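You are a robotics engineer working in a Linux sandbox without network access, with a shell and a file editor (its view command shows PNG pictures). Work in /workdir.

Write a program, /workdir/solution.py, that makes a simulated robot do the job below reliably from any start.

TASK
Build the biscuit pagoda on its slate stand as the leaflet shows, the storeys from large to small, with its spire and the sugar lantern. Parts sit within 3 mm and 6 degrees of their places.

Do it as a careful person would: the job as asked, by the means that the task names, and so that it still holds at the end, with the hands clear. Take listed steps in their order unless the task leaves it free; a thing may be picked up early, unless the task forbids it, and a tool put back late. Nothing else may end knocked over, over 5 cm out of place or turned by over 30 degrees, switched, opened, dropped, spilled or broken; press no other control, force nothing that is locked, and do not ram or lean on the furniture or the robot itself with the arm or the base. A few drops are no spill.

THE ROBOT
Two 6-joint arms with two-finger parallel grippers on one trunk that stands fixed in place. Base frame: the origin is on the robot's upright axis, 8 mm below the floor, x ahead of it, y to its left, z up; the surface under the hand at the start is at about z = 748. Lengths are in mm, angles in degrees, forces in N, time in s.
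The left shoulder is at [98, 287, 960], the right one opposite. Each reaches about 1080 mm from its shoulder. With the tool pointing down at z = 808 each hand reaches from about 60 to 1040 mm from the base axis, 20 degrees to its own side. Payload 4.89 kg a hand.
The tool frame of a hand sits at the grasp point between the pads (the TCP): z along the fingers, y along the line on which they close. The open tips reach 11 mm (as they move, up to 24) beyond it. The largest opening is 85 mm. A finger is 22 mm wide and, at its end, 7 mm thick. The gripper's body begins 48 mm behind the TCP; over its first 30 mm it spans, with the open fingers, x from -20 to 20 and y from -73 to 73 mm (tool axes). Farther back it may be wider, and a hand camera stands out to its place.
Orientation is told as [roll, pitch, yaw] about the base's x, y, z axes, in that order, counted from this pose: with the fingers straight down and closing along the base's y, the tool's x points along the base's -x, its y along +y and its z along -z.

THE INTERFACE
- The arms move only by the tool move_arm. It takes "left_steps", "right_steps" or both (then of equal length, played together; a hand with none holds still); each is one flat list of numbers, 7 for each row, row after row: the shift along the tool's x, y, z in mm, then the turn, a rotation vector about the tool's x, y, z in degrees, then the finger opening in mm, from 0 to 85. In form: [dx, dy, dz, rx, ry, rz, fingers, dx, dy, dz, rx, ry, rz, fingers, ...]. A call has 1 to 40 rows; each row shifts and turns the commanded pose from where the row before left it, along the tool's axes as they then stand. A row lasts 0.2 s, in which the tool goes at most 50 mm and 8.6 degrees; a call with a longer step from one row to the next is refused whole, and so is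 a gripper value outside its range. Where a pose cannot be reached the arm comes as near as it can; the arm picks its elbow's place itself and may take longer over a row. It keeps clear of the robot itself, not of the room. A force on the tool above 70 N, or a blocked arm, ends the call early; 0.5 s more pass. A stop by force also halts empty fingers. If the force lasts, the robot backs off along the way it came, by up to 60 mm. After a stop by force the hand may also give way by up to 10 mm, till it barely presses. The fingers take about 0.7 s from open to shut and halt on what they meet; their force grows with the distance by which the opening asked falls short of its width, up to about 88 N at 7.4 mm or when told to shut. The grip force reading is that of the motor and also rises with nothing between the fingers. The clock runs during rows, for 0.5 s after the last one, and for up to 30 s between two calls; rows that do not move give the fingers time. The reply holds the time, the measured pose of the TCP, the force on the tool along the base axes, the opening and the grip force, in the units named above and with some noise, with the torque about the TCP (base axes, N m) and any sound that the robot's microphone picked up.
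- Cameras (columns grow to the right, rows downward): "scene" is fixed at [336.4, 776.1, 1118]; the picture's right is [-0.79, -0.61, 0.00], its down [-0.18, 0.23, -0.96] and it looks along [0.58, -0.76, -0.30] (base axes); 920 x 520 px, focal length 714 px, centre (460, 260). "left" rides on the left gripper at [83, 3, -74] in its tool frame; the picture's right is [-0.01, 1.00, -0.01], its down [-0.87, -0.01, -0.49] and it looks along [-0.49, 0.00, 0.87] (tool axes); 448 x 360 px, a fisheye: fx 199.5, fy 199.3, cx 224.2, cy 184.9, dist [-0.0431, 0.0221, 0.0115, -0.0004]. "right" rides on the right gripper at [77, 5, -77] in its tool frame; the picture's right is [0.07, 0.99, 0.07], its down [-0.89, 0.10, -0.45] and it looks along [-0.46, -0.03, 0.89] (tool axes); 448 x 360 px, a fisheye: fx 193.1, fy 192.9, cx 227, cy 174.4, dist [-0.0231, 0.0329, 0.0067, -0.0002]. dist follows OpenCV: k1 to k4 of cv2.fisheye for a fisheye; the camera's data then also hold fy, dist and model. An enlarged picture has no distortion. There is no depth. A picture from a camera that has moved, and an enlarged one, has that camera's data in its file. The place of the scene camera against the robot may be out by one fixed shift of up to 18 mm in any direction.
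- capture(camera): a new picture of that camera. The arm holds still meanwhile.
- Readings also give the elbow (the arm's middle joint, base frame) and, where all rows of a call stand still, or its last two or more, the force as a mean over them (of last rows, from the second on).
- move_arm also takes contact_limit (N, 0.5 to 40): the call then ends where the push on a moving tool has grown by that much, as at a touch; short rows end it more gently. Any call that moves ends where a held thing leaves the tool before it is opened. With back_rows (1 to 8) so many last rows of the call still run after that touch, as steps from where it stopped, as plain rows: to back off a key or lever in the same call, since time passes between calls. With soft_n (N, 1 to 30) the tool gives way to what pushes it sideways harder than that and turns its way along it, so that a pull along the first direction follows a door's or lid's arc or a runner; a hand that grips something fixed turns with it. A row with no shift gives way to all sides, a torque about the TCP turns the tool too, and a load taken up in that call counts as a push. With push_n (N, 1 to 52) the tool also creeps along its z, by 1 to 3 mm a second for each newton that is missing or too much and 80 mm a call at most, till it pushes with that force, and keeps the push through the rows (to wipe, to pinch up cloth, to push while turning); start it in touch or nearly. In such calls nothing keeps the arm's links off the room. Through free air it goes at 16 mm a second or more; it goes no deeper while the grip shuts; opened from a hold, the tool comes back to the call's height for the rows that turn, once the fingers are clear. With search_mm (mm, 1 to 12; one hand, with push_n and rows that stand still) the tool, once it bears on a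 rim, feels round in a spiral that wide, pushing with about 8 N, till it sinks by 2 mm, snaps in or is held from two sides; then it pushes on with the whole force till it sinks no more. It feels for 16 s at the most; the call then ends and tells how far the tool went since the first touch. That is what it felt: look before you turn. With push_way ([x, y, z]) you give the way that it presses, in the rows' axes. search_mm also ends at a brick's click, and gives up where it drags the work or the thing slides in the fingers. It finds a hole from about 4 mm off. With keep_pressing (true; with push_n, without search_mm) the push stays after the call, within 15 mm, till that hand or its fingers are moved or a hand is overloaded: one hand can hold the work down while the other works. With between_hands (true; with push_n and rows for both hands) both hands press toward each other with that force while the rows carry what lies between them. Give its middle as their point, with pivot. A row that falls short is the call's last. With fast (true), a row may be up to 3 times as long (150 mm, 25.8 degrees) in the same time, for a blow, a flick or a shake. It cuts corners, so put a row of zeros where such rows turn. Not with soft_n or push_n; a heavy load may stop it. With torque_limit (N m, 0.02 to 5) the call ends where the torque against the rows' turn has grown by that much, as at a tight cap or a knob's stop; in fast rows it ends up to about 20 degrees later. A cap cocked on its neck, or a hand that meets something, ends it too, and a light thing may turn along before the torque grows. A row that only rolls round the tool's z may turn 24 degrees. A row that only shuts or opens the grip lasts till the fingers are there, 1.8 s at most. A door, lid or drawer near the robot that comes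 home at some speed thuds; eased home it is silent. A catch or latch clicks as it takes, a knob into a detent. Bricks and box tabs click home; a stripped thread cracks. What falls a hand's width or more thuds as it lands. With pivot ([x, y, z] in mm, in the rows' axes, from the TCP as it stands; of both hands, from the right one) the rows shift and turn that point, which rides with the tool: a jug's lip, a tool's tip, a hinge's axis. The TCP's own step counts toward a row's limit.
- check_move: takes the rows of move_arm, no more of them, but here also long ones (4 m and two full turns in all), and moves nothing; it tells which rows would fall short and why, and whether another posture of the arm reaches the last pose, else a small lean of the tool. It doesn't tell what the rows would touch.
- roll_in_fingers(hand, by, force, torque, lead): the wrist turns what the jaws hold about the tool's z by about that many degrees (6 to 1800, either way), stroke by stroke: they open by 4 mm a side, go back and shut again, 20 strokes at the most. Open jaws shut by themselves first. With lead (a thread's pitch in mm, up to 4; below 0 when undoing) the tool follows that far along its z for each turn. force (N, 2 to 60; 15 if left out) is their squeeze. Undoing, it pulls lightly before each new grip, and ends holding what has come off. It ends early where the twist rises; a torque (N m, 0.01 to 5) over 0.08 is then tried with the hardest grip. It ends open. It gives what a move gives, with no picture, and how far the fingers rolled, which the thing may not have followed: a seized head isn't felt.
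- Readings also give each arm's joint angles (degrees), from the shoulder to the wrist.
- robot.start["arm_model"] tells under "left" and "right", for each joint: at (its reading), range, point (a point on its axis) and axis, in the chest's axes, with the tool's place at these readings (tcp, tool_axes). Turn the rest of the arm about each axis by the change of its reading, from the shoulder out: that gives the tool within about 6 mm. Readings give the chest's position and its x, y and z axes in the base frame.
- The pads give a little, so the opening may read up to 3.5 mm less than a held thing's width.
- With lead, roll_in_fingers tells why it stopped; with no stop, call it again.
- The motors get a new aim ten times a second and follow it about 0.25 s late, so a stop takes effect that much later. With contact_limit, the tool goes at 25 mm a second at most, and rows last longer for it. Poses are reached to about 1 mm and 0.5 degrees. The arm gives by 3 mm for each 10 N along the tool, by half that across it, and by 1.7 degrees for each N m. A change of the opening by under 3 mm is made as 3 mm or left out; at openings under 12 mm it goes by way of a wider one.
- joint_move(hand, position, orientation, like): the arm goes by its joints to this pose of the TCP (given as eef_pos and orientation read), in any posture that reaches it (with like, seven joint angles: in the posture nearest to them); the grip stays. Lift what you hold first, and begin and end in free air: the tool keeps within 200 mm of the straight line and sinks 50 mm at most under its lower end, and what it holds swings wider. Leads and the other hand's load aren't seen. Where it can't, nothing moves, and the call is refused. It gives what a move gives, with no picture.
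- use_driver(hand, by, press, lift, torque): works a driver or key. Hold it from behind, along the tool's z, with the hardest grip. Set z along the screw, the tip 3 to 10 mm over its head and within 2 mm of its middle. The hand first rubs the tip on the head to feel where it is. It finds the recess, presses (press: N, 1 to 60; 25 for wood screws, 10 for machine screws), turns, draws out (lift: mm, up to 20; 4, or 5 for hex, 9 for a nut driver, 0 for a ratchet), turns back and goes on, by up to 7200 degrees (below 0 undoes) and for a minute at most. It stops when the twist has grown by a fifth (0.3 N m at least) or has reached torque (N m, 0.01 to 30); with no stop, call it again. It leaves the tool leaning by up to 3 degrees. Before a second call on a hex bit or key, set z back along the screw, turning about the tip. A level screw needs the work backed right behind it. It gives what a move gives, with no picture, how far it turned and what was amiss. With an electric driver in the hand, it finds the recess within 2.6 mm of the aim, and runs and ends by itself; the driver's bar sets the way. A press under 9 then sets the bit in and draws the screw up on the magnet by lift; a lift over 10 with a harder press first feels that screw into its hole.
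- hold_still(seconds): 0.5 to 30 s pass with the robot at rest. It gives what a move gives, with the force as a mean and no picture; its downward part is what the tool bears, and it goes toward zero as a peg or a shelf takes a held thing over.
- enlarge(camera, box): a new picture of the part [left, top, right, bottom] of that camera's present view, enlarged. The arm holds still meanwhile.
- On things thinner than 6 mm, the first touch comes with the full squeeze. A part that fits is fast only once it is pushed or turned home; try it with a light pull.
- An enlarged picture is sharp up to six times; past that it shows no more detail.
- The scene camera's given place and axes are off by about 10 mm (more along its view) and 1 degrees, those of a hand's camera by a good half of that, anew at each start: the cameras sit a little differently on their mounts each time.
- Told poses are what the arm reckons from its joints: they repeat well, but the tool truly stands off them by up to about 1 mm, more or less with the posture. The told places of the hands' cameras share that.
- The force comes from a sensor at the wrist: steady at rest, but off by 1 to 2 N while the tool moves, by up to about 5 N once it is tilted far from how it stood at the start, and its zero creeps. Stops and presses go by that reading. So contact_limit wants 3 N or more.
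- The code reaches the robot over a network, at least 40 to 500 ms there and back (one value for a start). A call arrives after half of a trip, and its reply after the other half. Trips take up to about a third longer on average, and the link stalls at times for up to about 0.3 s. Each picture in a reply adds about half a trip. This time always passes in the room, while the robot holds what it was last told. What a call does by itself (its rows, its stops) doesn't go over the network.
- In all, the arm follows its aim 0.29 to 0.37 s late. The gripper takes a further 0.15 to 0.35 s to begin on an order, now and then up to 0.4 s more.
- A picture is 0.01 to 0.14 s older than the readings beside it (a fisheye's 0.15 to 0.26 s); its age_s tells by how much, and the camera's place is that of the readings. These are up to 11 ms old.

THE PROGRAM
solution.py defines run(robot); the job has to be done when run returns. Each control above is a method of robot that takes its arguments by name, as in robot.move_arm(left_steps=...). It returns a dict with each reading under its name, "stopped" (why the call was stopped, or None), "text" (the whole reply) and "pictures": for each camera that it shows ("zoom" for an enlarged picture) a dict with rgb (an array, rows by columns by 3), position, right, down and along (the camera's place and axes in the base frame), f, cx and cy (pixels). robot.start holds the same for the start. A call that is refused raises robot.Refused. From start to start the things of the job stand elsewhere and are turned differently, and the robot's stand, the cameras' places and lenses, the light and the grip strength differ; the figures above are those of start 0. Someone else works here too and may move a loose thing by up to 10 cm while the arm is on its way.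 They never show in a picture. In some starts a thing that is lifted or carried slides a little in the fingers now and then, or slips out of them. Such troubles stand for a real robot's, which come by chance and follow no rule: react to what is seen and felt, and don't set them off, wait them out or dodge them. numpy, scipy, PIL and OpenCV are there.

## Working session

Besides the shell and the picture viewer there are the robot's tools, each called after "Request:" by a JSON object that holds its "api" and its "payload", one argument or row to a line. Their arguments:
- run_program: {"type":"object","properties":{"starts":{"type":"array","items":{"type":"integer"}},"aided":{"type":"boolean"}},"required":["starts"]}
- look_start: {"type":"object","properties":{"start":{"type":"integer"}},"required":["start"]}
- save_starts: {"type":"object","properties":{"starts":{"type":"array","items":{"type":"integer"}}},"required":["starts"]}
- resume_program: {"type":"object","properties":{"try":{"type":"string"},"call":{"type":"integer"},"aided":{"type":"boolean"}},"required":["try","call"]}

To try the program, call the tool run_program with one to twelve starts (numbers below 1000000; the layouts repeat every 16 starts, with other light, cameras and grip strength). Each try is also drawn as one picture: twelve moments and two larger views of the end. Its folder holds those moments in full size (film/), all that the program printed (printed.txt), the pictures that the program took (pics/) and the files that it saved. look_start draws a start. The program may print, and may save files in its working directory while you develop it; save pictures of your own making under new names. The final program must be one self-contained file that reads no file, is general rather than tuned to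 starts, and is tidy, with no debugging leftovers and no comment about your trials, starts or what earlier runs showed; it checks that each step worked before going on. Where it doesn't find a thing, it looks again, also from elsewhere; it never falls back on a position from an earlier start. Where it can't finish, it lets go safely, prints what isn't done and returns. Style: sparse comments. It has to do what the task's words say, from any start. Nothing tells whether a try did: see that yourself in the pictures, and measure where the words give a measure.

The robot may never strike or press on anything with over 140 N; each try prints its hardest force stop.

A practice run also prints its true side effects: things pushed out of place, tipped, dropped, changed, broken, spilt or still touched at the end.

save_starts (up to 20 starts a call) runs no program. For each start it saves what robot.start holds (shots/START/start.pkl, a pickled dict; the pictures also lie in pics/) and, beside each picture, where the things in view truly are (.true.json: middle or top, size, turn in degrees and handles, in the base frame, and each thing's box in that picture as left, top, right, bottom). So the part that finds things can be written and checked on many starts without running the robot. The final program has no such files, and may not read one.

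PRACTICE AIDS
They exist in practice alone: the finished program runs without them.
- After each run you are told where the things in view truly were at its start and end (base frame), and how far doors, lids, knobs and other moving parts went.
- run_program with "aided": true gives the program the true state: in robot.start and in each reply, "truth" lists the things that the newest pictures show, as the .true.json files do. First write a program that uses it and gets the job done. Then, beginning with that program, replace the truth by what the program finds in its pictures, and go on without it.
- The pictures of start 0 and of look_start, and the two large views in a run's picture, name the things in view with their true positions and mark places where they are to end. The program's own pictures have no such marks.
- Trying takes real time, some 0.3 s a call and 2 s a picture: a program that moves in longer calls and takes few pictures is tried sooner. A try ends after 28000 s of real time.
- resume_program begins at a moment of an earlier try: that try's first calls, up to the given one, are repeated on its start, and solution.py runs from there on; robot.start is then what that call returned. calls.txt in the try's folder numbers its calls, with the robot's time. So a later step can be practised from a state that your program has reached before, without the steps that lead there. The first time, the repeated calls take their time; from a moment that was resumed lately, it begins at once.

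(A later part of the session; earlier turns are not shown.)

```bash
cd /workdir; ls; ls runs | tail -20; wc -l src/*.py dev/*.py
```

```text
dev
pics
runs
shots
solution.py
src
start0
007_start14
007_start2
007_start3
007_start7
008_start18
008_start24
008_start29
008_start30
009_start0
009_start10
010_start10
011_start10
012_start0
012_start10
012_start3
013_start0
014_start0
015_start0
015_start10
015_start3
    96 src/a_geom.py
   329 src/b_shapes.py
   338 src/c_vision.py
   122 src/d_kin.py
   283 src/e_cell.py
   254 src/f_find.py
   253 src/g_grasp.py
   300 src/h_build.py
    31 dev/ex1.py
    46 dev/ex2.py
    24 dev/ex3.py
    60 dev/ex_base.py
    30 dev/fit_stand.py
    62 dev/kin0.py
    54 dev/lib.py
    52 dev/mock.py
    12 dev/mont.py
    10 dev/prof.py
    61 dev/proto.py
    25 dev/rect.py
    30 dev/run_full.py
    13 dev/run_survey.py
    12 dev/show.py
    10 dev/showshots.py
    10 dev/sub.py
    33 dev/t1.py
     8 dev/t2.py
    35 dev/t3.py
    21 dev/t4.py
    11 dev/t5.py
    21 dev/t6.py
    25 dev/t7.py
    27 dev/t8.py
    32 dev/t9.py
    71 dev/wrap.py
  2801 total
```

```bash
cd /workdir; cat src/a_geom.py src/b_shapes.py
```

```text
"""Builds the biscuit pagoda: finds the parts with the cameras, plans grasps, and sets each part in by sight and touch."""
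import contextlib
import functools
import itertools

import cv2
import numpy as np
from scipy import ndimage
from scipy.optimize import least_squares
from scipy.sparse.csgraph import dijkstra
from scipy.spatial.distance import cdist
from scipy.spatial.transform import Rotation

X, Y, Z = np.eye(3)
DOWN = np.diag([-1.0, 1.0, -1.0])


# ---------------------------------------------------------------- geometry

def norm(v):
    return float(np.vdot(v, v)) ** 0.5


def unit(v):
    v = np.asarray(v, float)
    return v / ((norm(v) if v.ndim == 1 else np.linalg.norm(v, axis=-1, keepdims=True)) + 1e-12)


def cross(a, b):
    return np.array([a[1] * b[2] - a[2] * b[1], a[2] * b[0] - a[0] * b[2], a[0] * b[1] - a[1] * b[0]])


def rot(degrees):
    return cv2.Rodrigues(np.radians(np.asarray(degrees, float)))[0]


def rotvec(R):
    return Rotation.from_matrix(R[:3, :3]).as_rotvec(degrees=True)


def pose(p=(0, 0, 0), R=None):
    T = np.eye(4)
    T[:3, 3] = p
    if R is not None:
        T[:3, :3] = R
    return T


def turn(degrees):
    return pose(R=rot(degrees))


def inv(T):
    return pose(-T[:3, :3].T @ T[:3, 3], T[:3, :3].T)


def apply(T, points):
    return np.asarray(points, float) @ T[:3, :3].T + T[:3, 3]


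def shifted(T, d):
    return pose(d) @ T


def angle(a, b):
    return float(np.degrees(np.arctan2(norm(cross(a, b)), np.dot(a, b))))


def angle_about(axis, a, b):
    return float(np.degrees(np.arctan2(cross(a, b) @ axis, a @ b - (a @ axis) * (b @ axis))))


def wrap(a, period=360.0):
    return (a + period / 2) % period - period / 2


def heading(degrees):
    return np.array([np.cos(np.radians(degrees)), np.sin(np.radians(degrees)), 0.0])


def bearing(v):
    return float(np.degrees(np.arctan2(v[1], v[0])))


def axes(z, y):
    z = unit(z)
    x = unit(cross(y, z))
    return np.column_stack([x, cross(z, x), z])


def gap(A, B):
    """Distance and angle between two poses."""
    chord = min(1.0, norm(A[:3, :3] - B[:3, :3]) / np.sqrt(8))
    return norm(A[:3, 3] - B[:3, 3]), float(np.degrees(2 * np.arcsin(chord)))


# ---------------------------------------------------------------- shapes of the kit (mm, before its common scale)

SHARP, ROUNDED, ICING = range(3)


def box_distance(p, low, high):
    q = np.maximum(np.asarray(low) - p, p - np.asarray(high))
    return np.linalg.norm(np.maximum(q, 0), axis=-1) + np.minimum(q.max(-1), 0)


def both_distance(a, b):
    return np.hypot(np.maximum(a, 0), np.maximum(b, 0)) + np.minimum(np.maximum(a, b), 0)


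def rectangle(x0, x1, y0, y1):
    return [(x0, y0), (x1, y0), (x1, y1), (x0, y1)]


def square(half, x=0.0, y=0.0):
    return rectangle(x - half, x + half, y - half, y + half)


def cross_socket(a=18.5, b=3.95):
    return [(a, -b), (a, b), (b, b), (b, a), (-b, a), (-b, b), (-a, b), (-a, -b), (-b, -b), (-b, -a), (b, -a), (b, -b)]


def lattice(low, high, step):
    ticks = [np.linspace(a, b, max(2, int(round((b - a) / step)) + 1)) for a, b in zip(low, high)]
    return np.stack(np.meshgrid(*ticks, indexing='ij'), -1)


def spun(turns, step, period=360):
    return [rot(Z * yaw) @ R for R in turns for yaw in np.arange(0, period, step)]


class Figure:
    """Signed distance to a plane polygon."""

    def __init__(self, corners, cell=0.2):
        corners = np.array(corners, float)
        self.cell, self.low, self.high = cell, corners.min(0) - 12, corners.max(0) + 12
        mask = np.zeros((np.ceil((self.high - self.low) / cell).astype(int) + 1)[::-1], np.uint8)
        cv2.fillPoly(mask, [np.round((corners - self.low) / cell).astype(np.int32)], 1)
        self.table = (ndimage.distance_transform_edt(1 - mask) - ndimage.distance_transform_edt(mask)) * cell

    def __call__(self, u, v):
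        cu, cv = np.clip(u, self.low[0], self.high[0]), np.clip(v, self.low[1], self.high[1])
        near = self.table[np.rint((cv - self.low[1]) / self.cell).astype(int),
                          np.rint((cu - self.low[0]) / self.cell).astype(int)]
        return near + 0.95 * np.hypot(u - cu, v - cv)


class Shape:
    colour = None
    rounding = 0.0

    def __init__(self, low, high):
        self.low, self.high = np.array(low, float), np.array(high, float)
        self.middle = (self.low + self.high) / 2
        self.radius = norm(self.high - self.middle)
        self.rows = []

    def distance(self, p):
        return box_distance(p, self.low, self.high)

    def coloured(self, p):
        return np.ones(len(p), bool)

    def add_edge(self, a, b, n1, n2, kind=SHARP, step=2.5):
        a, b = np.array(a, float), np.array(b, float)
        length = norm(b - a)
        if length > 2:
            count = max(1, int(round((length - 1) / step)))
            for t in (0.5 + (np.arange(count) + 0.5) * (length - 1) / count) / length:
                self.rows.append([*(a + t * (b - a)), *unit(b - a), *n1, *n2, kind])

    def add_rim(self, corners, z, face=Z, hole=False, step=2.5):
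        for a, b in zip(corners, corners[1:] + corners[:1]):
            side = unit([b[1] - a[1], a[0] - b[0], 0]) * (-1 if hole else 1)
            self.add_edge((*a, z), (*b, z), face, side, step=step)

    def add_uprights(self, half, z0, z1):
        for sx, sy in itertools.product((-1, 1), repeat=2):
            self.add_edge((sx * half, sy * half, z0), (sx * half, sy * half, z1), sx * X, sy * Y)

    def finish(self, step):
        self.edges = np.array(self.rows)
        p = lattice(self.low, self.high, step).reshape(-1, 3)
        p = p[np.abs(self.distance(p)) < step / 2]
        for _ in range(3):
            n = unit(np.stack([self.distance(p + 0.7 * e) - self.distance(p - 0.7 * e) for e in (X, Y, Z)], 1))
            p = p - n * self.distance(p)[:, None]
        self.skin, self.normals = p, n

    def features(self, eye):
        """Points, directions and kinds of the edges that face an eye."""
        P, D, N1, N2 = (self.edges[:, i:i + 3] for i in (0, 3, 6, 9))
        kind = self.edges[:, 12]
        sight = unit(eye - P)
        a, b = (N1 * sight).sum(1), (N2 * sight).sum(1)
        outline = (a > 0) != (b > 0)
        keep = np.select([kind == SHARP, kind == ROUNDED], [outline | (np.minimum(a, b) > 0.12), outline], a > 0.3)
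        keep &= np.abs((D * sight).sum(1)) < 0.95
        out = unit(np.cross(D, sight))
        out *= np.sign((out * (N1 + N2)).sum(1))[:, None]
        inset = (N1 + N2) / (1.001 + (N1 * N2).sum(1))[:, None]
        P = P + (self.rounding * outline)[:, None] * (out - inset)
        return P[keep], D[keep], kind[keep]


class Stand(Shape):
    """Origin in the mouth of the plinth's socket, x along the slate."""
    lantern_hole = np.array([100.0, -35.0, -8.0])

    def __init__(self):
        super().__init__((-80, -70, -24), (130, 70, 0))
        self.add_rim(cross_socket(), 0, hole=True)
        self.add_rim(square(34), 0, step=4)
        self.add_rim(square(4.4, *self.lantern_hole[:2]), -8, hole=True, step=2)
        first = len(self.rows)
        self.add_rim(rectangle(-80, 130, -70, 70), -8, step=6)
        for row in self.rows[first:]:
            row[12] = ROUNDED
        self.rounding = 0.4
        self.finish(8)

    def distance(self, p):
        return np.minimum(box_distance(p, self.low, (130, 70, -8)), box_distance(p, (-34, -34, -9), (34, 34, 0)))


class Wall(Shape):
    """Origin in the middle, faces along y; the slot opens upward (1) or downward (-1)."""
    colour = 'amber'
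    rounding = 0.6
    shoulder, tab = 21.0, 5.0
    period, lying, pinch, spacing = 180, 90, 11.0, 35

    def __init__(self, half, panes, slot):
        super().__init__((-half, -3.5, -26), (half, 3.5, 26))
        self.half, self.slot = half, slot
        right = [(16.8, -26), (18, -24.8), (18, -21), (half - 0.7, -21), (half, -20.3), (half, 20.3), (half - 0.7, 21),
                 (18, 21), (18, 24.8), (16.8, 26), (5, 26), (3.85, 24.8), (3.85, -0.4)]
        corners = [(x * slot, z * slot) for x, z in right + [(-x, z) for x, z in right[::-1]]]
        self.figure = Figure(corners)
        sides = [unit([b[1] - a[1], 0, a[0] - b[0]]) for a, b in zip(corners, corners[1:] + corners[:1])]
        for i, (a, b) in enumerate(zip(corners, corners[1:] + corners[:1])):
            for s in (-1, 1):
                self.add_edge((a[0], 3.5 * s, a[1]), (b[0], 3.5 * s, b[1]), s * Y, sides[i], ROUNDED)
            if cross(sides[i - 1], sides[i])[1] < 0:
                self.add_edge((a[0], -3, a[1]), (a[0], 3, a[1]), sides[i - 1], sides[i], ROUNDED, 1.5)
        for s, hand in itertools.product((-1, 1), repeat=2):
            bars = hand * np.linspace(11, half - 4, panes + 1)
            lines = [((a, z), (b, z)) for z in (-17, -8, 8, 17) for a, b in zip(bars, bars[1:])]
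            lines += [((x, -8), (x, 8)) for x in bars]
            lines += [((x, 8 * up), (x, 17 * up)) for x in bars[[0, -1]] for up in (-1, 1)]
            for a, b in lines:
                self.add_edge((a[0], 3.7 * s, a[1]), (b[0], 3.7 * s, b[1]), s * Y, s * Y, ICING, 4.2)
        self.finish(3.5)

    def distance(self, p):
        return both_distance(self.figure(p[..., 0], p[..., 2]), np.abs(p[..., 1]) - 3.5)

    def postures(self):
        yield spun([np.eye(3)], 6, 180)
        yield spun([rot(X * 90)], 8)
        yield spun([rot(X * lean) @ rot(Y * edge) for lean in (25, 45, 62, 77) for edge in (0, 90, 180, 270)], 12)
        yield spun([rot(Y * edge) for edge in (-12, 12, 90, 168, 180, 192, 270)], 10, 180)


class Roof(Shape):
    """Origin in the mouth of the socket on its underside."""
    colour = 'green'
    height, block, eave = 26.0, 24.9, 4.0
    period, lying, pinch, spacing = 90, 0, 14.0, 60

    def __init__(self, half, top):
        super().__init__((-half, -half, 0), (half, half, self.height))
        self.half = half
        self.add_rim(square(4.4) if top else cross_socket(), self.height, hole=True, step=1.5 if top else 2.5)
        self.add_rim(cross_socket(), 0, face=-Z, hole=True)
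        self.add_rim(square(self.block), self.height, step=3)
        self.add_uprights(self.block, 17, self.height)
        ticks = np.linspace(-half, half, 25)
        for quarter in range(4):
            R = rot(Z * 90 * quarter)
            for a, b in zip(ticks, ticks[1:]):
                A, B = (R @ (half, t, self.upturn(t / half)) for t in (a, b))
                self.add_edge(A, B, R @ X, -Z, ROUNDED, 9)
                self.add_edge(A + Z * self.eave, B + Z * self.eave, R @ X, Z, ROUNDED, 9)
        self.finish(6)

    @staticmethod
    def upturn(t):
        return 0.1 + 6.2 * np.abs(t) ** 3

    def distance(self, p):
        ax, ay = np.abs(p[..., 0]), np.abs(p[..., 1])
        far = np.maximum(np.maximum(ax, ay), 1)
        out = np.clip((far - self.block) / (self.half - self.block), 0, 1)
        under = self.upturn(np.minimum(ax, ay) / far) * out ** 2
        over = under + self.eave + (16 - self.eave) * (1 - out) ** 1.7
        skirt = both_distance(both_distance(ax - self.half, ay - self.half),
                              0.92 * np.maximum(under - p[..., 2], p[..., 2] - over))
        return np.minimum(skirt, box_distance(p, (-self.block, -self.block, 0), (self.block, self.block, self.height)))

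    def postures(self):
        yield spun([np.eye(3)], 4, 90)
        yield spun([rot(heading(way) * lean) for lean in (8, 16, 26) for way in (0, 30, 60)], 6)


class Ornament(Shape):
    """A turned piece; origin at the foot of its peg. Stations are the heights and radii at which to grip it."""
    colour = 'amber'
    peg = 12.0
    period, pinch, spacing = 15, 11.0, 22

    def __init__(self, profile, stations, band, lying):
        profile = np.array(profile, float)
        wide, self.length = profile.max(0)
        super().__init__((-wide, -wide, 0), (wide, wide, self.length))
        self.stations, self.band, self.lying = stations, band, lying
        self.figure = Figure(np.vstack([profile, profile[::-1] * (-1, 1)]))
        along = unit(np.diff(profile, axis=0))
        normal = np.stack([along[:, 1], -along[:, 0]], 1)
        for i in range(1, len(profile) - 1):
            r, z = profile[i]
            bend = along[i - 1, 0] * along[i, 1] - along[i - 1, 1] * along[i, 0]
            if bend > 0:
                for phi in np.linspace(0, 360, int(r * 2.6), endpoint=False):
                    h = heading(phi)
                    n1, n2 = (n[0] * h + n[1] * Z for n in normal[i - 1:i + 1])
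                    self.rows.append([*(r * h + z * Z), *heading(phi + 90), *n1, *n2, ROUNDED])
        flanks = []
        for a, b, d, n in zip(profile, profile[1:], along, normal):
            count = int(norm(b - a) / 1.5)
            if n[0] > 0.3:
                flanks += [[*(a + (k + 0.5) / count * (b - a)), *d, *n] for k in range(count)]
        self.flanks = np.array(flanks)
        self.finish(2.5)

    def distance(self, p):
        return self.figure(np.hypot(p[..., 0], p[..., 1]), p[..., 2])

    def coloured(self, p):
        return (p[:, 2] > self.band[0]) & (p[:, 2] < self.band[1])

    def postures(self):
        yield [np.eye(3)] + spun([rot(X * self.lying)], 8)
        yield [R for lean in (14, 28, 40, 52, 64, 76, 108) for R in spun([rot(X * lean)], 11 / np.sin(np.radians(lean)))]

    def features(self, eye):
        found = [super().features(eye)]
        r, z, dr, dz, nr, nz = self.flanks.T
        c = (r - nz * (eye[2] - z) / nr) / max(np.hypot(eye[0], eye[1]), 1e-6)
        ok = np.abs(c) < 0.97
        for s in (-1, 1):
            phi = np.arctan2(eye[1], eye[0]) + s * np.arccos(c[ok])
            h = np.stack([np.cos(phi), np.sin(phi)], 1)
            found.append((np.c_[h * r[ok, None], z[ok]], np.c_[h * dr[ok, None], dz[ok]], np.full(len(h), ROUNDED)))
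        return tuple(np.concatenate(column) for column in zip(*found))


def spire_shape():
    profile = [(0, 0), (2.8, 0), (3.9, 1.2), (3.9, 12), (10, 12), (10, 24), (3.3, 31)]
    for i in range(7):
        z, r = 33.0 + 4.88 * i, 7.45 - 0.3 * i
        profile += [(2.9, z - 0.3), (r, z), (r, z + 1.4), (2.9, z + 1.9)]
    return Ornament(profile + [(2.9, 65.5), (4.3, 71.3), (1.1, 79), (0, 79)],
                    stations=[(21.0, 10.0)], band=(-1, 80), lying=96)


def lantern_shape():
    return Ornament([(0, 0), (2.8, 0), (3.9, 1.2), (3.9, 12), (12.5, 12), (13, 12.5), (13, 15.3), (12.3, 16), (6, 16),
                     (6, 34), (11.5, 34), (12, 34.5), (12, 36.4), (11.4, 37), (9.5, 37), (9.5, 52), (15, 52),
                     (15, 54.8), (4.8, 61.2), (3, 67), (0, 67)],
                    stations=[(53.4, 15.0), (14.0, 13.0)], band=(37.5, 51.5), lying=87)


class Bumps(Shape):
    """Low obstacles, given as a mask over a plan that starts at the origin."""

    def __init__(self, mask, cell, height):
        super().__init__((0, 0, -20), (*(np.array(mask.shape) - 1) * cell, height))
        self.cell, self.table = cell, (ndimage.distance_transform_edt(~mask) - ndimage.distance_transform_edt(mask)) * cell

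    def distance(self, p):
        i, j = (np.clip(np.rint(p[..., k] / self.cell), 0, self.table.shape[k] - 1).astype(int) for k in (0, 1))
        return both_distance(self.table[i, j], p[..., 2] - self.high[2])


class Body:
    def __init__(self, name, shape, T=None, scale=1.0):
        self.name, self.shape, self.T, self.scale = name, shape, T, scale

    def at(self, T):
        return Body(self.name, self.shape, T, self.scale)

    def world(self, p):
        return apply(self.T, np.asarray(p, float) * self.scale)

    def local(self, p):
        return (np.asarray(p) - self.T[:3, 3]) @ self.T[:3, :3] / self.scale

    @property
    def middle(self):
        return self.world(self.shape.middle)

    @property
    def radius(self):
        return self.shape.radius * self.scale

    def distance(self, p):
        return self.shape.distance(self.local(p)) * self.scale

    def hides(self, points, eye):
        p = self.local(points)
        ray = self.local(eye) - p
        d = unit(ray)
        d = np.where(np.abs(d) < 1e-9, 1e-9, d)
        a, b = (self.shape.low - p) / d, (self.shape.high - p) / d
        enter = np.maximum(np.minimum(a, b).max(1), 1.0)
        leave = np.minimum(np.maximum(a, b).min(1), np.linalg.norm(ray, axis=1))
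        hit = leave > enter
        if hit.any():
            t = enter[hit, None] + (leave - enter)[hit, None] * np.linspace(0.02, 0.99, 36) ** 1.4
            hit[hit] = (self.shape.distance(p[hit, None] + t[..., None] * d[hit, None]) < -0.3).any(1)
        return hit
```

```bash
cd /workdir; cat src/e_cell.py
```

```text
class Setback(Exception):
    """A step didn't work; it is taken up again after a fresh look."""


class Arm:
    def __init__(self, side, start):
        self.side = side
        self.kin = Kinematics(start['arm_model'][side], pose(start['chest position'], np.array(start['chest axes']).T))
        self.bias, self.mount = np.zeros(3), np.eye(4)
        self.held = self.hold = self.grip = None
        self.opening, self.stiffness = 85.0, None
        self.read(start)
        picture = start['pictures'][side]
        self.lens = {k: v for k, v in picture.items() if k != 'rgb'}
        self.picture_size = np.array(picture['rgb'].shape[1::-1])
        self.told_camera = inv(self.T) @ camera_pose(picture)
        self.case = tuple(apply(self.told_camera, (0, 0, -13)))

    @property
    def camera(self):
        return self.told_camera @ self.mount

    def read(self, reply):
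        R = Rotation.from_euler('xyz', reply[self.side + '_orientation'], degrees=True).as_matrix() @ DOWN
        self.T = pose(np.array(reply[self.side + '_eef_pos']) + self.bias, R)
        self.width = float(np.clip(reply[self.side + '_width'], 0, 85))
        self.pinch = reply[self.side + '_finger_force']
        self.force = np.array(reply[self.side + '_ft_force'])
        if self.held:
            self.held.T = self.T @ self.hold

    def balls(self, way, opening=None):
        hand = hand_balls(self.width if opening is None else opening, self.case)
        return np.concatenate([carry(way, hand), [self.kin.balls(T) for T in way]], 1)


class Cell:
    """Moves the arms clear of everything known and takes the pictures."""
    TABLE = 748.0

    def __init__(self, robot):
        self.robot = robot
        self.arms = [Arm(side, robot.start) for side in ('left', 'right')]
        self.bodies = []
        self.board = self.TABLE + 12
        self.back = 1000.0
        self.bumps = []
        self.chance = np.random.default_rng(0)

    @property
    def clutter(self):
        """Height over the board up to which things of unknown place may reach."""
        return 85.0 if any(b.T is None for b in self.bodies) else 16.0

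    def other(self, arm):
        return self.arms[1 - self.arms.index(arm)]

    def nearest_arms(self, point):
        return sorted(self.arms, key=lambda a: norm(a.kin.base - point))

    def known(self, *without):
        names = {b.name for b in without if b}
        return [b for b in self.bodies if b.T is not None and b.name not in names]

    # -- clearance

    def clearance(self, balls, without=None, floor=None):
        """Least distance of each set of balls from all known things. Given a floor, the fingers may go down to it."""
        bulky = balls[..., 3] > 6
        height = balls[..., 2] - balls[..., 3] - self.board
        level = self.clutter if floor is None else np.where(bulky, 8.0, floor - self.board)
        behind = np.where(bulky, self.back + 0.45 * height - balls[..., 0] - balls[..., 3], 99)
        clear = np.minimum(height - level, behind)
        for body in self.known(without) + self.bumps:
            near = ((balls[..., :3] - body.middle) ** 2).sum(2) < (balls[..., 3] + body.radius + 25) ** 2
            if near.any():
                clear[near] = np.minimum(clear[near], body.distance(balls[near][:, :3]) - balls[near][:, 3] - 3 * bulky[near])
        return clear.min(1)

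    def room(self, arm, way, opening=None, without=None, load=None, floor=None):
        """Least clearance of the arm and its load at each pose; negative where a pose is out of reach."""
        if min(arm.kin.spare(T) for T in way) < 3:
            return np.full(len(way), -99.0)
        balls = arm.balls(way, opening)
        if load:
            skin = apply(arm.hold, load.shape.skin[::1 + len(load.shape.skin) // 150] * load.scale)
            balls = np.concatenate([balls, carry(way, np.c_[skin, np.zeros(len(skin))])], 1)
        return self.clearance(balls, without or arm.held, floor)

    def apart(self, arm, way):
        other = self.other(arm)
        mine, its = arm.balls(way), other.balls([other.T])[0]
        keep = (its[:, 3] > 12) | (np.arange(len(its)) % 4 == 0)
        mine, its = mine[:, keep].reshape(-1, 4), its[keep]
        return float((cdist(mine[:, :3], its[:, :3]) - mine[:, 3:] - its[:, 3]).min())

    def route(self, arm, goal, margin=18.0):
        """Corners of a clear way to the goal, or None. The clearance asked for grows with the distance from both ends."""
        start, kin, load = arm.T, arm.kin, arm.held
        ends = [min(3.0, self.room(arm, [T], load=load)[0] - 1) for T in (start, goal)]
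        apart = min(30.0, self.apart(arm, [start, goal]) - 3)

        def free(way):
            need = np.minimum(*(end + margin / 90 * np.array([sum(gap(T, E)) for T in way]) for end, E in zip(ends, (start, goal))))
            return (self.room(arm, way, load=load) > np.minimum(need, margin)).all() and self.apart(arm, way) > apart

        def linked(A, B):
            return free(kin.between(A, B, (0.25, 0.5, 0.75))) and free(kin.path(A, B, margin + 2, 5))

        if linked(start, goal):
            return [goal]
        rng = np.random.default_rng(1)
        nodes = [shifted(T, rng.uniform((-300, -220, -20), (60, 220, 260))) for T in kin.between(start, goal, rng.uniform(size=60))]
        for T, E in ((start, goal), (goal, start)):
            steps = [25 * Z, 70 * Z, 160 * Z, Z * (E[2, 3] - T[2, 3] + 25), -60 * T[:3, 2], -130 * T[:3, 2]]
            steps += [size * unit(rng.normal(size=3) + 0.6 * (Z - T[:3, 2] - X)) for size in np.linspace(30, 280, 36)]
            nodes += [shifted(T, d) for d in steps]
        nodes.sort(key=lambda T: gap(T, start)[0] + gap(T, goal)[0] - 0.5 * T[2, 3])
        trees = [[[start]], [[goal]]]
        for T in filter(lambda T: free([T]), nodes):
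            joined = []
            for tree in trees:
                nearest = tree[:1] + sorted(tree[1:], key=lambda branch: sum(gap(branch[-1], T)))[:2]
                branch = next((branch for branch in nearest if linked(branch[-1], T)), None)
                if branch:
                    tree.append(branch + [T])
                    joined.append(branch)
            if len(joined) == 2:
                return joined[0][1:] + [T] + joined[1][::-1]
        return None

    # -- motion

    def read(self, reply):
        for arm in self.arms:
            if arm.side + '_eef_pos' in reply:
                arm.read(reply)

    def play(self, arm, way, **options):
        """Drives the tool through these poses; returns why it stopped early, or None."""
        steps = [inv(a) @ b for a, b in zip([arm.T] + way, way)]
        rows = [[*D[:3, 3], *rotvec(D), arm.opening] for D in steps]
        for i in range(0, len(rows), 40):
            reply = self.robot.move_arm(**{arm.side + '_steps': [float(x) for row in rows[i:i + 40] for x in row]}, **options)
            self.read(reply)
            if reply['stopped']:
                return reply['stopped']
        return None

    def wait(self, seconds=0.6):
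        self.read(self.robot.hold_still(seconds=seconds))

    def weigh(self, arm):
        self.wait(0.5)
        return arm.force

    def gauge_fingers(self, arm):
        """Finds the grip force for each millimetre of squeeze, from the force of the empty, shut jaws."""
        self.set_fingers(arm, 0)
        self.wait()
        arm.stiffness = max(0.09 * arm.pinch, 1.5)
        self.set_fingers(arm, 85)

    def set_fingers(self, arm, opening):
        if opening != arm.opening:
            arm.opening = float(np.clip(opening, 0, 85))
            self.play(arm, [arm.T] * 3)

    def slide(self, arm, goal, step=10.0, limit=None):
        if abs(arm.kin.roll(goal) - arm.kin.roll(arm.T)) > 60 or arm.kin.spare(goal) < 0:
            raise Setback('the %s arm is at the end of its range' % arm.side)
        if self.apart(arm, [goal]) < 15 and not self.other(arm).held:
            self.park(self.other(arm))
        way = arm.kin.path(arm.T, goal, step, min(step, 7.0), ease=not limit)
        return self.play(arm, way, **({'contact_limit': limit} if limit else {}))

    def settle(self, arm, goal, point=None, within=0.4):
        """The arm moves in steps of about a millimetre: nudges it until a point that rides with the tool is over its goal."""
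        mark = np.zeros(3) if point is None else apply(inv(arm.T), point)
        for attempt in range(9):
            miss, twist = apply(goal, mark) - apply(arm.T, mark), rotvec(goal @ inv(arm.T))
            twist *= np.abs(twist) > 0.5 + 0.03 * attempt
            miss[2] *= abs(miss[2]) > 0.7
            if norm(miss) < within + 0.04 * attempt and not twist.any():
                return
            here = apply(arm.T, mark)
            aim = pose(here + 0.7 * miss, rot(0.7 * twist)) @ shifted(arm.T, -here)
            self.play(arm, arm.kin.path(arm.T, aim, 2.0, 1.0, ease=False) + [aim] * 2)

    def travel(self, arm, goal, make_room=True, within=(5, 2)):
        for _ in range(3):
            corners = self.route(arm, goal) if self.apart(arm, [goal]) > 25 else None
            if corners is None and make_room and not self.other(arm).held:
                self.park(self.other(arm))
                corners = self.route(arm, goal)
            corners = corners or self.route(arm, goal, 7.0)
            if corners is None or self.apart(arm, [goal]) < 3:
                raise Setback('no clear way for the %s arm' % arm.side)
            way = []
            for a, b in zip([arm.T] + corners, corners):
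                way += arm.kin.path(a, b, 30.0 if arm.held else 40.0)
            stopped = self.play(arm, way)
            if stopped and arm.held:
                raise Setback(stopped)
            if not stopped and np.all(np.less(gap(arm.T, goal), within)):
                return
        raise Setback('the %s arm did not arrive' % arm.side)

    def park(self, arm):
        """Takes the arm to its own side, from where its camera overlooks the middle of the table."""
        home = self.eye_pose(arm, np.array([800, 70, self.board + 60]), 125 * np.sign(arm.kin.base[1]), 27, 560)
        if sum(gap(arm.T, home)) > 30:
            self.travel(arm, home, make_room=False)

    # -- pictures

    def view_of(self, arm, picture):
        balls = np.vstack([a.balls([a.T])[0] for a in self.arms])
        return View(picture, shifted(camera_pose(picture), arm.bias) @ arm.mount, balls)

    def capture(self, arm):
        return self.view_of(arm, self.robot.capture(camera=arm.side)['pictures'][arm.side])

    def zoom(self, arm, centre, radius):
        q = apply(inv(arm.T @ arm.camera), centre)
        if q[2] < 0.45 * norm(q):
            return self.capture(arm)
        half = np.clip(radius * norm(q) / q[2] ** 2, 0.17, 0.8)
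        uv = lens_project(arm.lens, np.array([(*corner, 1) for corner in square(half, *(q[:2] / q[2]))]))
        low = np.maximum([uv[[0, 3], 0].max(), uv[[0, 1], 1].max()], 0)
        high = np.minimum([uv[[1, 2], 0].min(), uv[[2, 3], 1].min()], arm.picture_size)
        if (high - low).min() < 16:
            return self.capture(arm)
        box = [int(round(x)) for x in (*low, *high)]
        return self.view_of(arm, self.robot.enlarge(camera=arm.side, box=box)['pictures']['zoom'])

    def eye_pose(self, arm, centre, azimuth, elevation, distance, spin=0.0):
        """Tool pose from which the camera sees the centre from that direction, past the fingers."""
        toward = -rot(heading(azimuth - 90) * elevation) @ heading(azimuth)
        R = axes(toward, heading(azimuth - 90)) @ rot(Z * spin) @ rot(Y * 15)
        return pose(centre - toward * distance - R @ arm.camera[:3, 3], R)

    def viewpoints(self, arm, centre, subjects, elevation, distance, taken, facing):
        """Clear poses that show the subjects well from other directions than the eyes already taken, best first."""
        home, other = bearing(arm.kin.base - centre), self.other(arm)
        options = []
        for swing, rise, more, spin in itertools.product(range(-90, 91, 15), (0, -10, 12, 25), (0, 60, 130, 220), (0, -45, 45)):
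            T = self.eye_pose(arm, centre, home + swing, elevation + rise, distance + more, spin)
            eye = apply(T, arm.camera[:3, 3])
            cost = abs(swing) / 300 + abs(rise) / 60 + more / 300 + abs(spin) / 200 + sum(gap(arm.T, T)) / 2000
            cost += sum(max(0, 55 - angle(eye - centre, e - centre)) / 25 for e in taken) + self.chance.uniform(0, 0.08)
            if facing is not None:
                cost += 2 * max(0, 0.6 - abs(unit(eye - centre) @ facing))
            options.append((cost, T, eye))
        found = []
        for cost, T, eye in sorted(options, key=lambda o: o[0]):
            if len(found) > 30 or len(found) > 3 and cost > min(f[0] for f in found):
                break
            if arm.kin.spare(T, 0.85) < 15 or self.room(arm, [T])[0] < 22 or self.apart(arm, [T]) < 65:
                continue
            balls = np.vstack([arm.balls([T])[0], other.balls([other.T])[0]])
            for body in subjects:
                points = body.world(body.shape.features(body.local(eye))[0][::4])
                cost += 2.5 * (1 - in_sight(points, eye, balls, self.known(body)).mean()) / len(subjects)
            found.append((cost, T))
        return [T for _, T in sorted(found, key=lambda f: f[0])]

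    def look(self, arm, centre, radius, subjects, count=2, elevation=45, distance=220, facing=None, taken=()):
        other, views = self.other(arm), []
        if not other.held and norm(other.T[:3, 3] - centre) < 330:
            self.park(other)
        for _ in range(count):
            options = self.viewpoints(arm, centre, subjects, elevation, distance, [*taken, *(v.eye for v in views)], facing)
            T = next((T for T in options[:4] if not other.held or self.route(arm, T)), None)
            if T is None:
                raise Setback('no viewpoint for the %s arm' % arm.side)
            if sum(gap(arm.T, T)) > 30:
                self.travel(arm, T, within=(150, 45))
                self.wait()
            views.append(self.zoom(arm, centre, radius))
        return views
```

```bash
cd /workdir; cat src/g_grasp.py
```

```text
# ---------------------------------------------------------------- taking parts

STANDOFF = 50.0


class Grip:
    """A way to hold a part: the tool's pose in the part's frame, with the contact at (side, depth) on the pads."""

    def __init__(self, contact, R, width, cost, side=0.0, depth=11.0, play=6.0, touch=None):
        self.T = pose(np.array(contact) - R @ (side, 0, tip_reach(width) - depth), R)
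        self.width, self.open, self.cost, self.touch = width, min(width + 2 * play, 85.0), cost, touch

    def fits(self, body):
        for opening in (self.width, self.open):
            balls = hand_balls(opening)
            clear = body.at(inv(self.T)).distance(balls[:, :3]) - balls[:, 3]
            if (clear < np.where(balls[:, 3] > 6, 2.5, -0.6)).any():
                return False
        return True

    def clear_of(self, other):
        mine, its = (np.vstack([hand_balls(opening) for opening in (g.width, g.open)]) for g in (self, other))
        return float((cdist(apply(self.T, mine[:, :3]), apply(other.T, its[:, :3])) - mine[:, 3:] - its[:, 3]).min())


def tilted(degrees):
    return rot(Y * degrees) @ DOWN


def shallow_grip(frame, tilt, low, high, width, cost, touch=True):
    """Grips the band between two heights in a frame, with the pads' lowest corner on its lower edge or the ledge there."""
    pad = lattice((-11, 0, -36), (11, 0, 0), 1).reshape(-1, 3) @ tilted(tilt).T
    rise = low - pad[:, 2].min()
    across = pad[pad[:, 2] + rise < high, 0].mean()
    return Grip(apply(frame, (-across, 0, rise)), frame[:3, :3] @ tilted(tilt), width, cost, depth=0,
                touch=-tilted(tilt)[2] if touch else None)


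def wall_grips(wall):
    """Edgewise grips only: on a thing so thin the jaws can bite with their full force."""
    s, length = wall.scale, 2 * wall.shape.half * wall.scale
    endwise, flat = turn(90 * Z), [turn(90 * X), turn(-90 * X)]
    for tilt, frame in itertools.product(range(-90, 91, 10), (endwise, turn(180 * X) @ endwise)):
        yield shallow_grip(frame, tilt, Wall.shoulder * s + 1, 24.8 * s, 36 * s, 0.6 + abs(tilt) / 50)
    if length < 79:
        for tilt, z in itertools.product(range(-180, 180, 10), (10, -10)):
            yield Grip(Z * z, endwise[:3, :3] @ tilted(tilt), length, abs(tilt) / 100 + (z < 0) / 3)
        for tilt, face in itertools.product(range(-60, 61, 15), flat):
            yield shallow_grip(face @ endwise, tilt, -2.2, 3.3, length, 1.0)
    end = max(31, wall.shape.half - 2) * s
    for x, width in ((0, 52 * s), (-end, 42 * s), (end, 42 * s)):
        for tilt, face in itertools.product(range(-45, 46, 15), flat):
            yield shallow_grip(shifted(face, X * x), tilt, -2.2, 3.3, width, 1.0 + abs(tilt) / 60)


def roof_grips(roof):
    low, high, width = np.array([17.3, Roof.height, 2 * Roof.block]) * roof.scale
    for tilt in range(-60, 61, 6):
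        yield shallow_grip(np.eye(4), tilt, low, high, width, abs(tilt) / 50, touch=False)


def ornament_grips(ornament, stations):
    for (z, radius), tilt, margin, side, play in itertools.product(stations, range(-105, 106, 15), (9, 7, 5), (0, -1, 1), (5, 2.5)):
        cost = abs(tilt) / 250 + (9 - margin) / 6 + abs(side) / 5 + (5 - play) / 4
        yield Grip(Z * z * ornament.scale, tilted(tilt), 2 * radius * ornament.scale, cost, side * (11 - margin), margin, play)


def grips(body):
    if isinstance(body.shape, Ornament):
        return ornament_grips(body, body.shape.stations[:1])
    return wall_grips(body) if isinstance(body.shape, Wall) else roof_grips(body)


def twins(body, T):
    """The poses in which the body looks the same as in T."""
    if isinstance(body.shape, Ornament) and T[2, 2] < 0.995:
        T = pose(T[:3, 3], axes(T[:3, 2], cross(Z, T[:3, 2])))
    return [T @ turn(Z * spin) for spin in range(0, 360, body.shape.period)]


def backed_off(T, distance=STANDOFF):
    return T @ pose(-Z * distance)


class Handler(Finder):
    """Plans grasps, picks parts up and puts them down."""

    def strain(self, arm, body, grip, rise, floor, need):
        """How awkward it is to hold the body where it is and up to some height above; infinite if impossible."""
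        T = body.T @ grip.T
        coming = [backed_off(T, d) for d in (0, 12, 28, STANDOFF)]
        going = [shifted(T, Z * rise * share) for share in (0, 0.4, 1)]
        spare = min(arm.kin.spare(P) for P in (T, coming[-1], going[-1]))
        if spare < 7 or abs(arm.kin.roll(T)) > arm.kin.roll_limit - 10:
            return np.inf
        room = np.r_[self.room(arm, coming, grip.open, body, floor=floor), self.room(arm, going, grip.width, body, floor=floor)]
        if room.min() < need:
            return np.inf
        return (ramp(room.min(), 4, -4) * 2.4 + ramp(room[3], 25, 0) * 0.3 + ramp(spare, 45, 5) * 0.7
                + abs(arm.kin.roll(T)) / 900 + angle(T[:3, 2], -Z) / 300 + ramp(abs(T[1, 3] - arm.kin.base[1]), 480, 800))

    def best_target(self, arm, part, grip, targets, rise, need=0.6):
        floor = min(apply(targets[0], part.shape.skin * part.scale)[:, 2].min(), self.board + 14)
        clear = self.clearance(carry(np.array(targets) @ grip.T, hand_balls(grip.open, arm.case)), part, floor)
        return min(((self.strain(arm, part.at(T), grip, rise, floor, need), T) for T, room in zip(targets, clear) if room >= need),
                   key=lambda o: o[0], default=(np.inf, None))

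    def best_start(self, arm, part, grip, need=0.6):
        """The part's pose in the grasp; a wall that is hard to reach may be leant a little in its holder."""
        best = self.best_target(arm, part, grip, twins(part, part.T), 20, need)
        foot = pose(Z * part.shape.low[2] * part.scale)
        for lean in (3, 6):
            if isinstance(part.shape, Wall) and part.T[2, 2] > 0.99 and best[0] > lean / 3:
                leant = twins(part, part.T @ foot @ turn(X * lean) @ inv(foot)) + twins(part, part.T @ foot @ turn(-X * lean) @ inv(foot))
                strain, T = self.best_target(arm, part, grip, leant, 20, need)
                best = min(best, (strain + lean / 3, T), key=lambda o: o[0])
        return best

    def choose(self, part, options, targets, rise, need=0.6):
        """The best arm, grip, pose of the part in the grasp and target for a transfer, or None."""
        best, plan = np.inf, None
        for grip in sorted(options, key=lambda g: g.cost):
            if grip.cost > best - 0.5:
                break
            for arm in self.arms if grip.fits(part) else []:
                take, start = self.best_start(arm, part, grip, need)
                if grip.cost + take < best:
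                    put, target = self.best_target(arm, part, grip, targets, rise)
                    if grip.cost + take + put < best:
                        best, plan = grip.cost + take + put, (arm, grip, start, target)
        return plan

    def meeting(self, giver, first, second):
        """A pose in free air at which both arms can hold a part with these grips, or None."""
        taker, a, b = self.other(giver), first.T[:3, 2], second.T[:3, 2]
        if not 55 < angle(a, b) < 150 or first.clear_of(second) < 5:
            return None
        for (x, height), dip, swing in itertools.product(((560, 220), (600, 380)), (45, 20, 70), (0, -20, 20)):
            R = rot(Z * swing) @ axes(rot(Y * dip) @ X, taker.kin.base - giver.kin.base) @ axes(a + b, a - b).T
            P = pose((x, 0, self.board + height), R)
            hands = (giver, P @ first.T), (taker, P @ second.T)
            if all(min(arm.kin.spare(Q, 0.85) for Q in (T, backed_off(T))) > 20 and abs(arm.kin.roll(T)) < 150
                   and self.room(arm, [T, backed_off(T)], 60).min() > 40 for arm, T in hands):
                mine, its = (arm.kin.balls(T) for arm, T in hands)
                if (cdist(mine[:, :3], its[:, :3]) - mine[:, 3:] - its[:, 3]).min() > 40:
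                    return P
        return None

    def choose_handover(self, part, options, targets, rise):
        """The giving arm, its grip, the part's pose in it, the other arm's grip and where they meet, or None."""
        options = [g for g in options if g.fits(part)]
        plans = []
        for giver in self.arms:
            takes = [(g, *self.best_start(giver, part, g)) for g in options]
            puts = [(g, self.best_target(self.other(giver), part, g, targets, rise)[0]) for g in options]
            plans += [(first.cost + take + second.cost + put, giver, first, start, second)
                      for first, take, start in takes for second, put in puts if np.isfinite(take + put)]
        for _, giver, first, start, second in sorted(plans, key=lambda p: p[0]):
            P = self.meeting(giver, first, second)
            if P is not None:
                return giver, first, start, second, P
        return None

    def confirm(self, part, views):
        """Refits a part; it counts as lost unless the newest picture bears it out."""
        holders = [arm for arm in self.arms if arm.held is part]
        for doubt in ((2, 2, 2, 1.5, 1.5, 1.5), (5, 5, 3, 6, 6, 6)):
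            trial = part.at(part.T)
            track(views, trial, doubt, self.known())
            if agreement(views[-1:], trial, self.known()) > 0.5:
                part.T = trial.T
                for arm in holders:
                    arm.hold = inv(arm.T) @ part.T
                return
        part.T = part.T if holders else None
        raise Setback('the %s is no longer where it was' % part.name)

    def check_hold(self, arm):
        if arm.pinch < 1.5:
            part, arm.held = arm.held, None
            part.T = None
            raise Setback('the %s is not in the fingers' % part.name)

    def close_on(self, arm, grip, goal, force):
        """Closes the fingers with about this force; they land a little off the opening asked, so it may take a few goes."""
        self.settle(arm, goal)
        if grip.touch is not None:
            rest = self.weigh(arm)
            self.set_fingers(arm, grip.width + 4)
            for _ in range(6):
                if (rest - arm.force) @ arm.T[:3, :3] @ grip.touch > 0.8:
                    break
                self.play(arm, [arm.T @ pose(0.6 * grip.touch)] * 4)
        aim = grip.width - 0.9 * force / arm.stiffness
        for attempt in range(6):
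            self.set_fingers(arm, aim)
            if abs(arm.pinch - force) < (0.3 + 0.05 * attempt) * force:
                return abs(arm.width - grip.width) < 2.5
            if abs(arm.width - grip.width) > 4:
                break
            aim -= 0.6 * (force - arm.pinch) / arm.stiffness
            self.set_fingers(arm, grip.width + 4)
        return False

    def seize(self, arm, part, grip, offset):
        """Looks at the part from afar and from close by, then closes the fingers on it."""
        self.set_fingers(arm, 85)
        views = self.look(arm, part.middle, part.radius + 8, [part], 1, facing=part.T[:3, 1] if isinstance(part.shape, Wall) else None)
        self.confirm(part, views)
        self.set_fingers(arm, grip.open)
        self.travel(arm, backed_off(part.T @ offset @ grip.T))
        self.wait()
        self.confirm(part, views + [self.zoom(arm, part.middle, part.radius)])
        start = part.T @ offset
        goal = start @ grip.T
        blocked = self.slide(arm, backed_off(goal, 28), 4, 5) or self.slide(arm, goal, 2, 5)
        if blocked or not self.close_on(arm, grip, goal, part.shape.pinch):
            self.set_fingers(arm, grip.open)
            self.slide(arm, backed_off(goal), 6)
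            raise Setback('the fingers did not get hold of the %s' % part.name)
        arm.held, arm.hold, arm.grip = part, inv(arm.T) @ start, grip

    def pick(self, part, arm, grip, start):
        self.seize(arm, part, grip, inv(part.T) @ start)
        stuck = self.slide(arm, shifted(arm.T, 20 * Z), 3, 15)
        self.check_hold(arm)
        if stuck:
            self.let_go(arm)
            raise Setback('the %s does not come free' % part.name)

    def hand_over(self, giver, grip, meeting):
        taker = self.other(giver)
        self.park(taker)
        self.travel(giver, meeting @ inv(giver.hold))
        self.seize(taker, giver.held, grip, np.eye(4))
        self.let_go(giver)
        self.check_hold(taker)
        self.park(giver)

    def let_go(self, arm):
        arm.held = None
        self.set_fingers(arm, arm.grip.open)
        self.slide(arm, backed_off(arm.T), 5, limit=6)

    def put_down(self, arm, target):
        goal = target @ inv(arm.hold)
        self.travel(arm, shifted(goal, 25 * Z))
        if not self.slide(arm, shifted(goal, 4 * Z), 3, limit=4):
            self.slide(arm, shifted(goal, -0.5 * Z), 0.8, limit=4)
        self.check_hold(arm)
        self.let_go(arm)
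```

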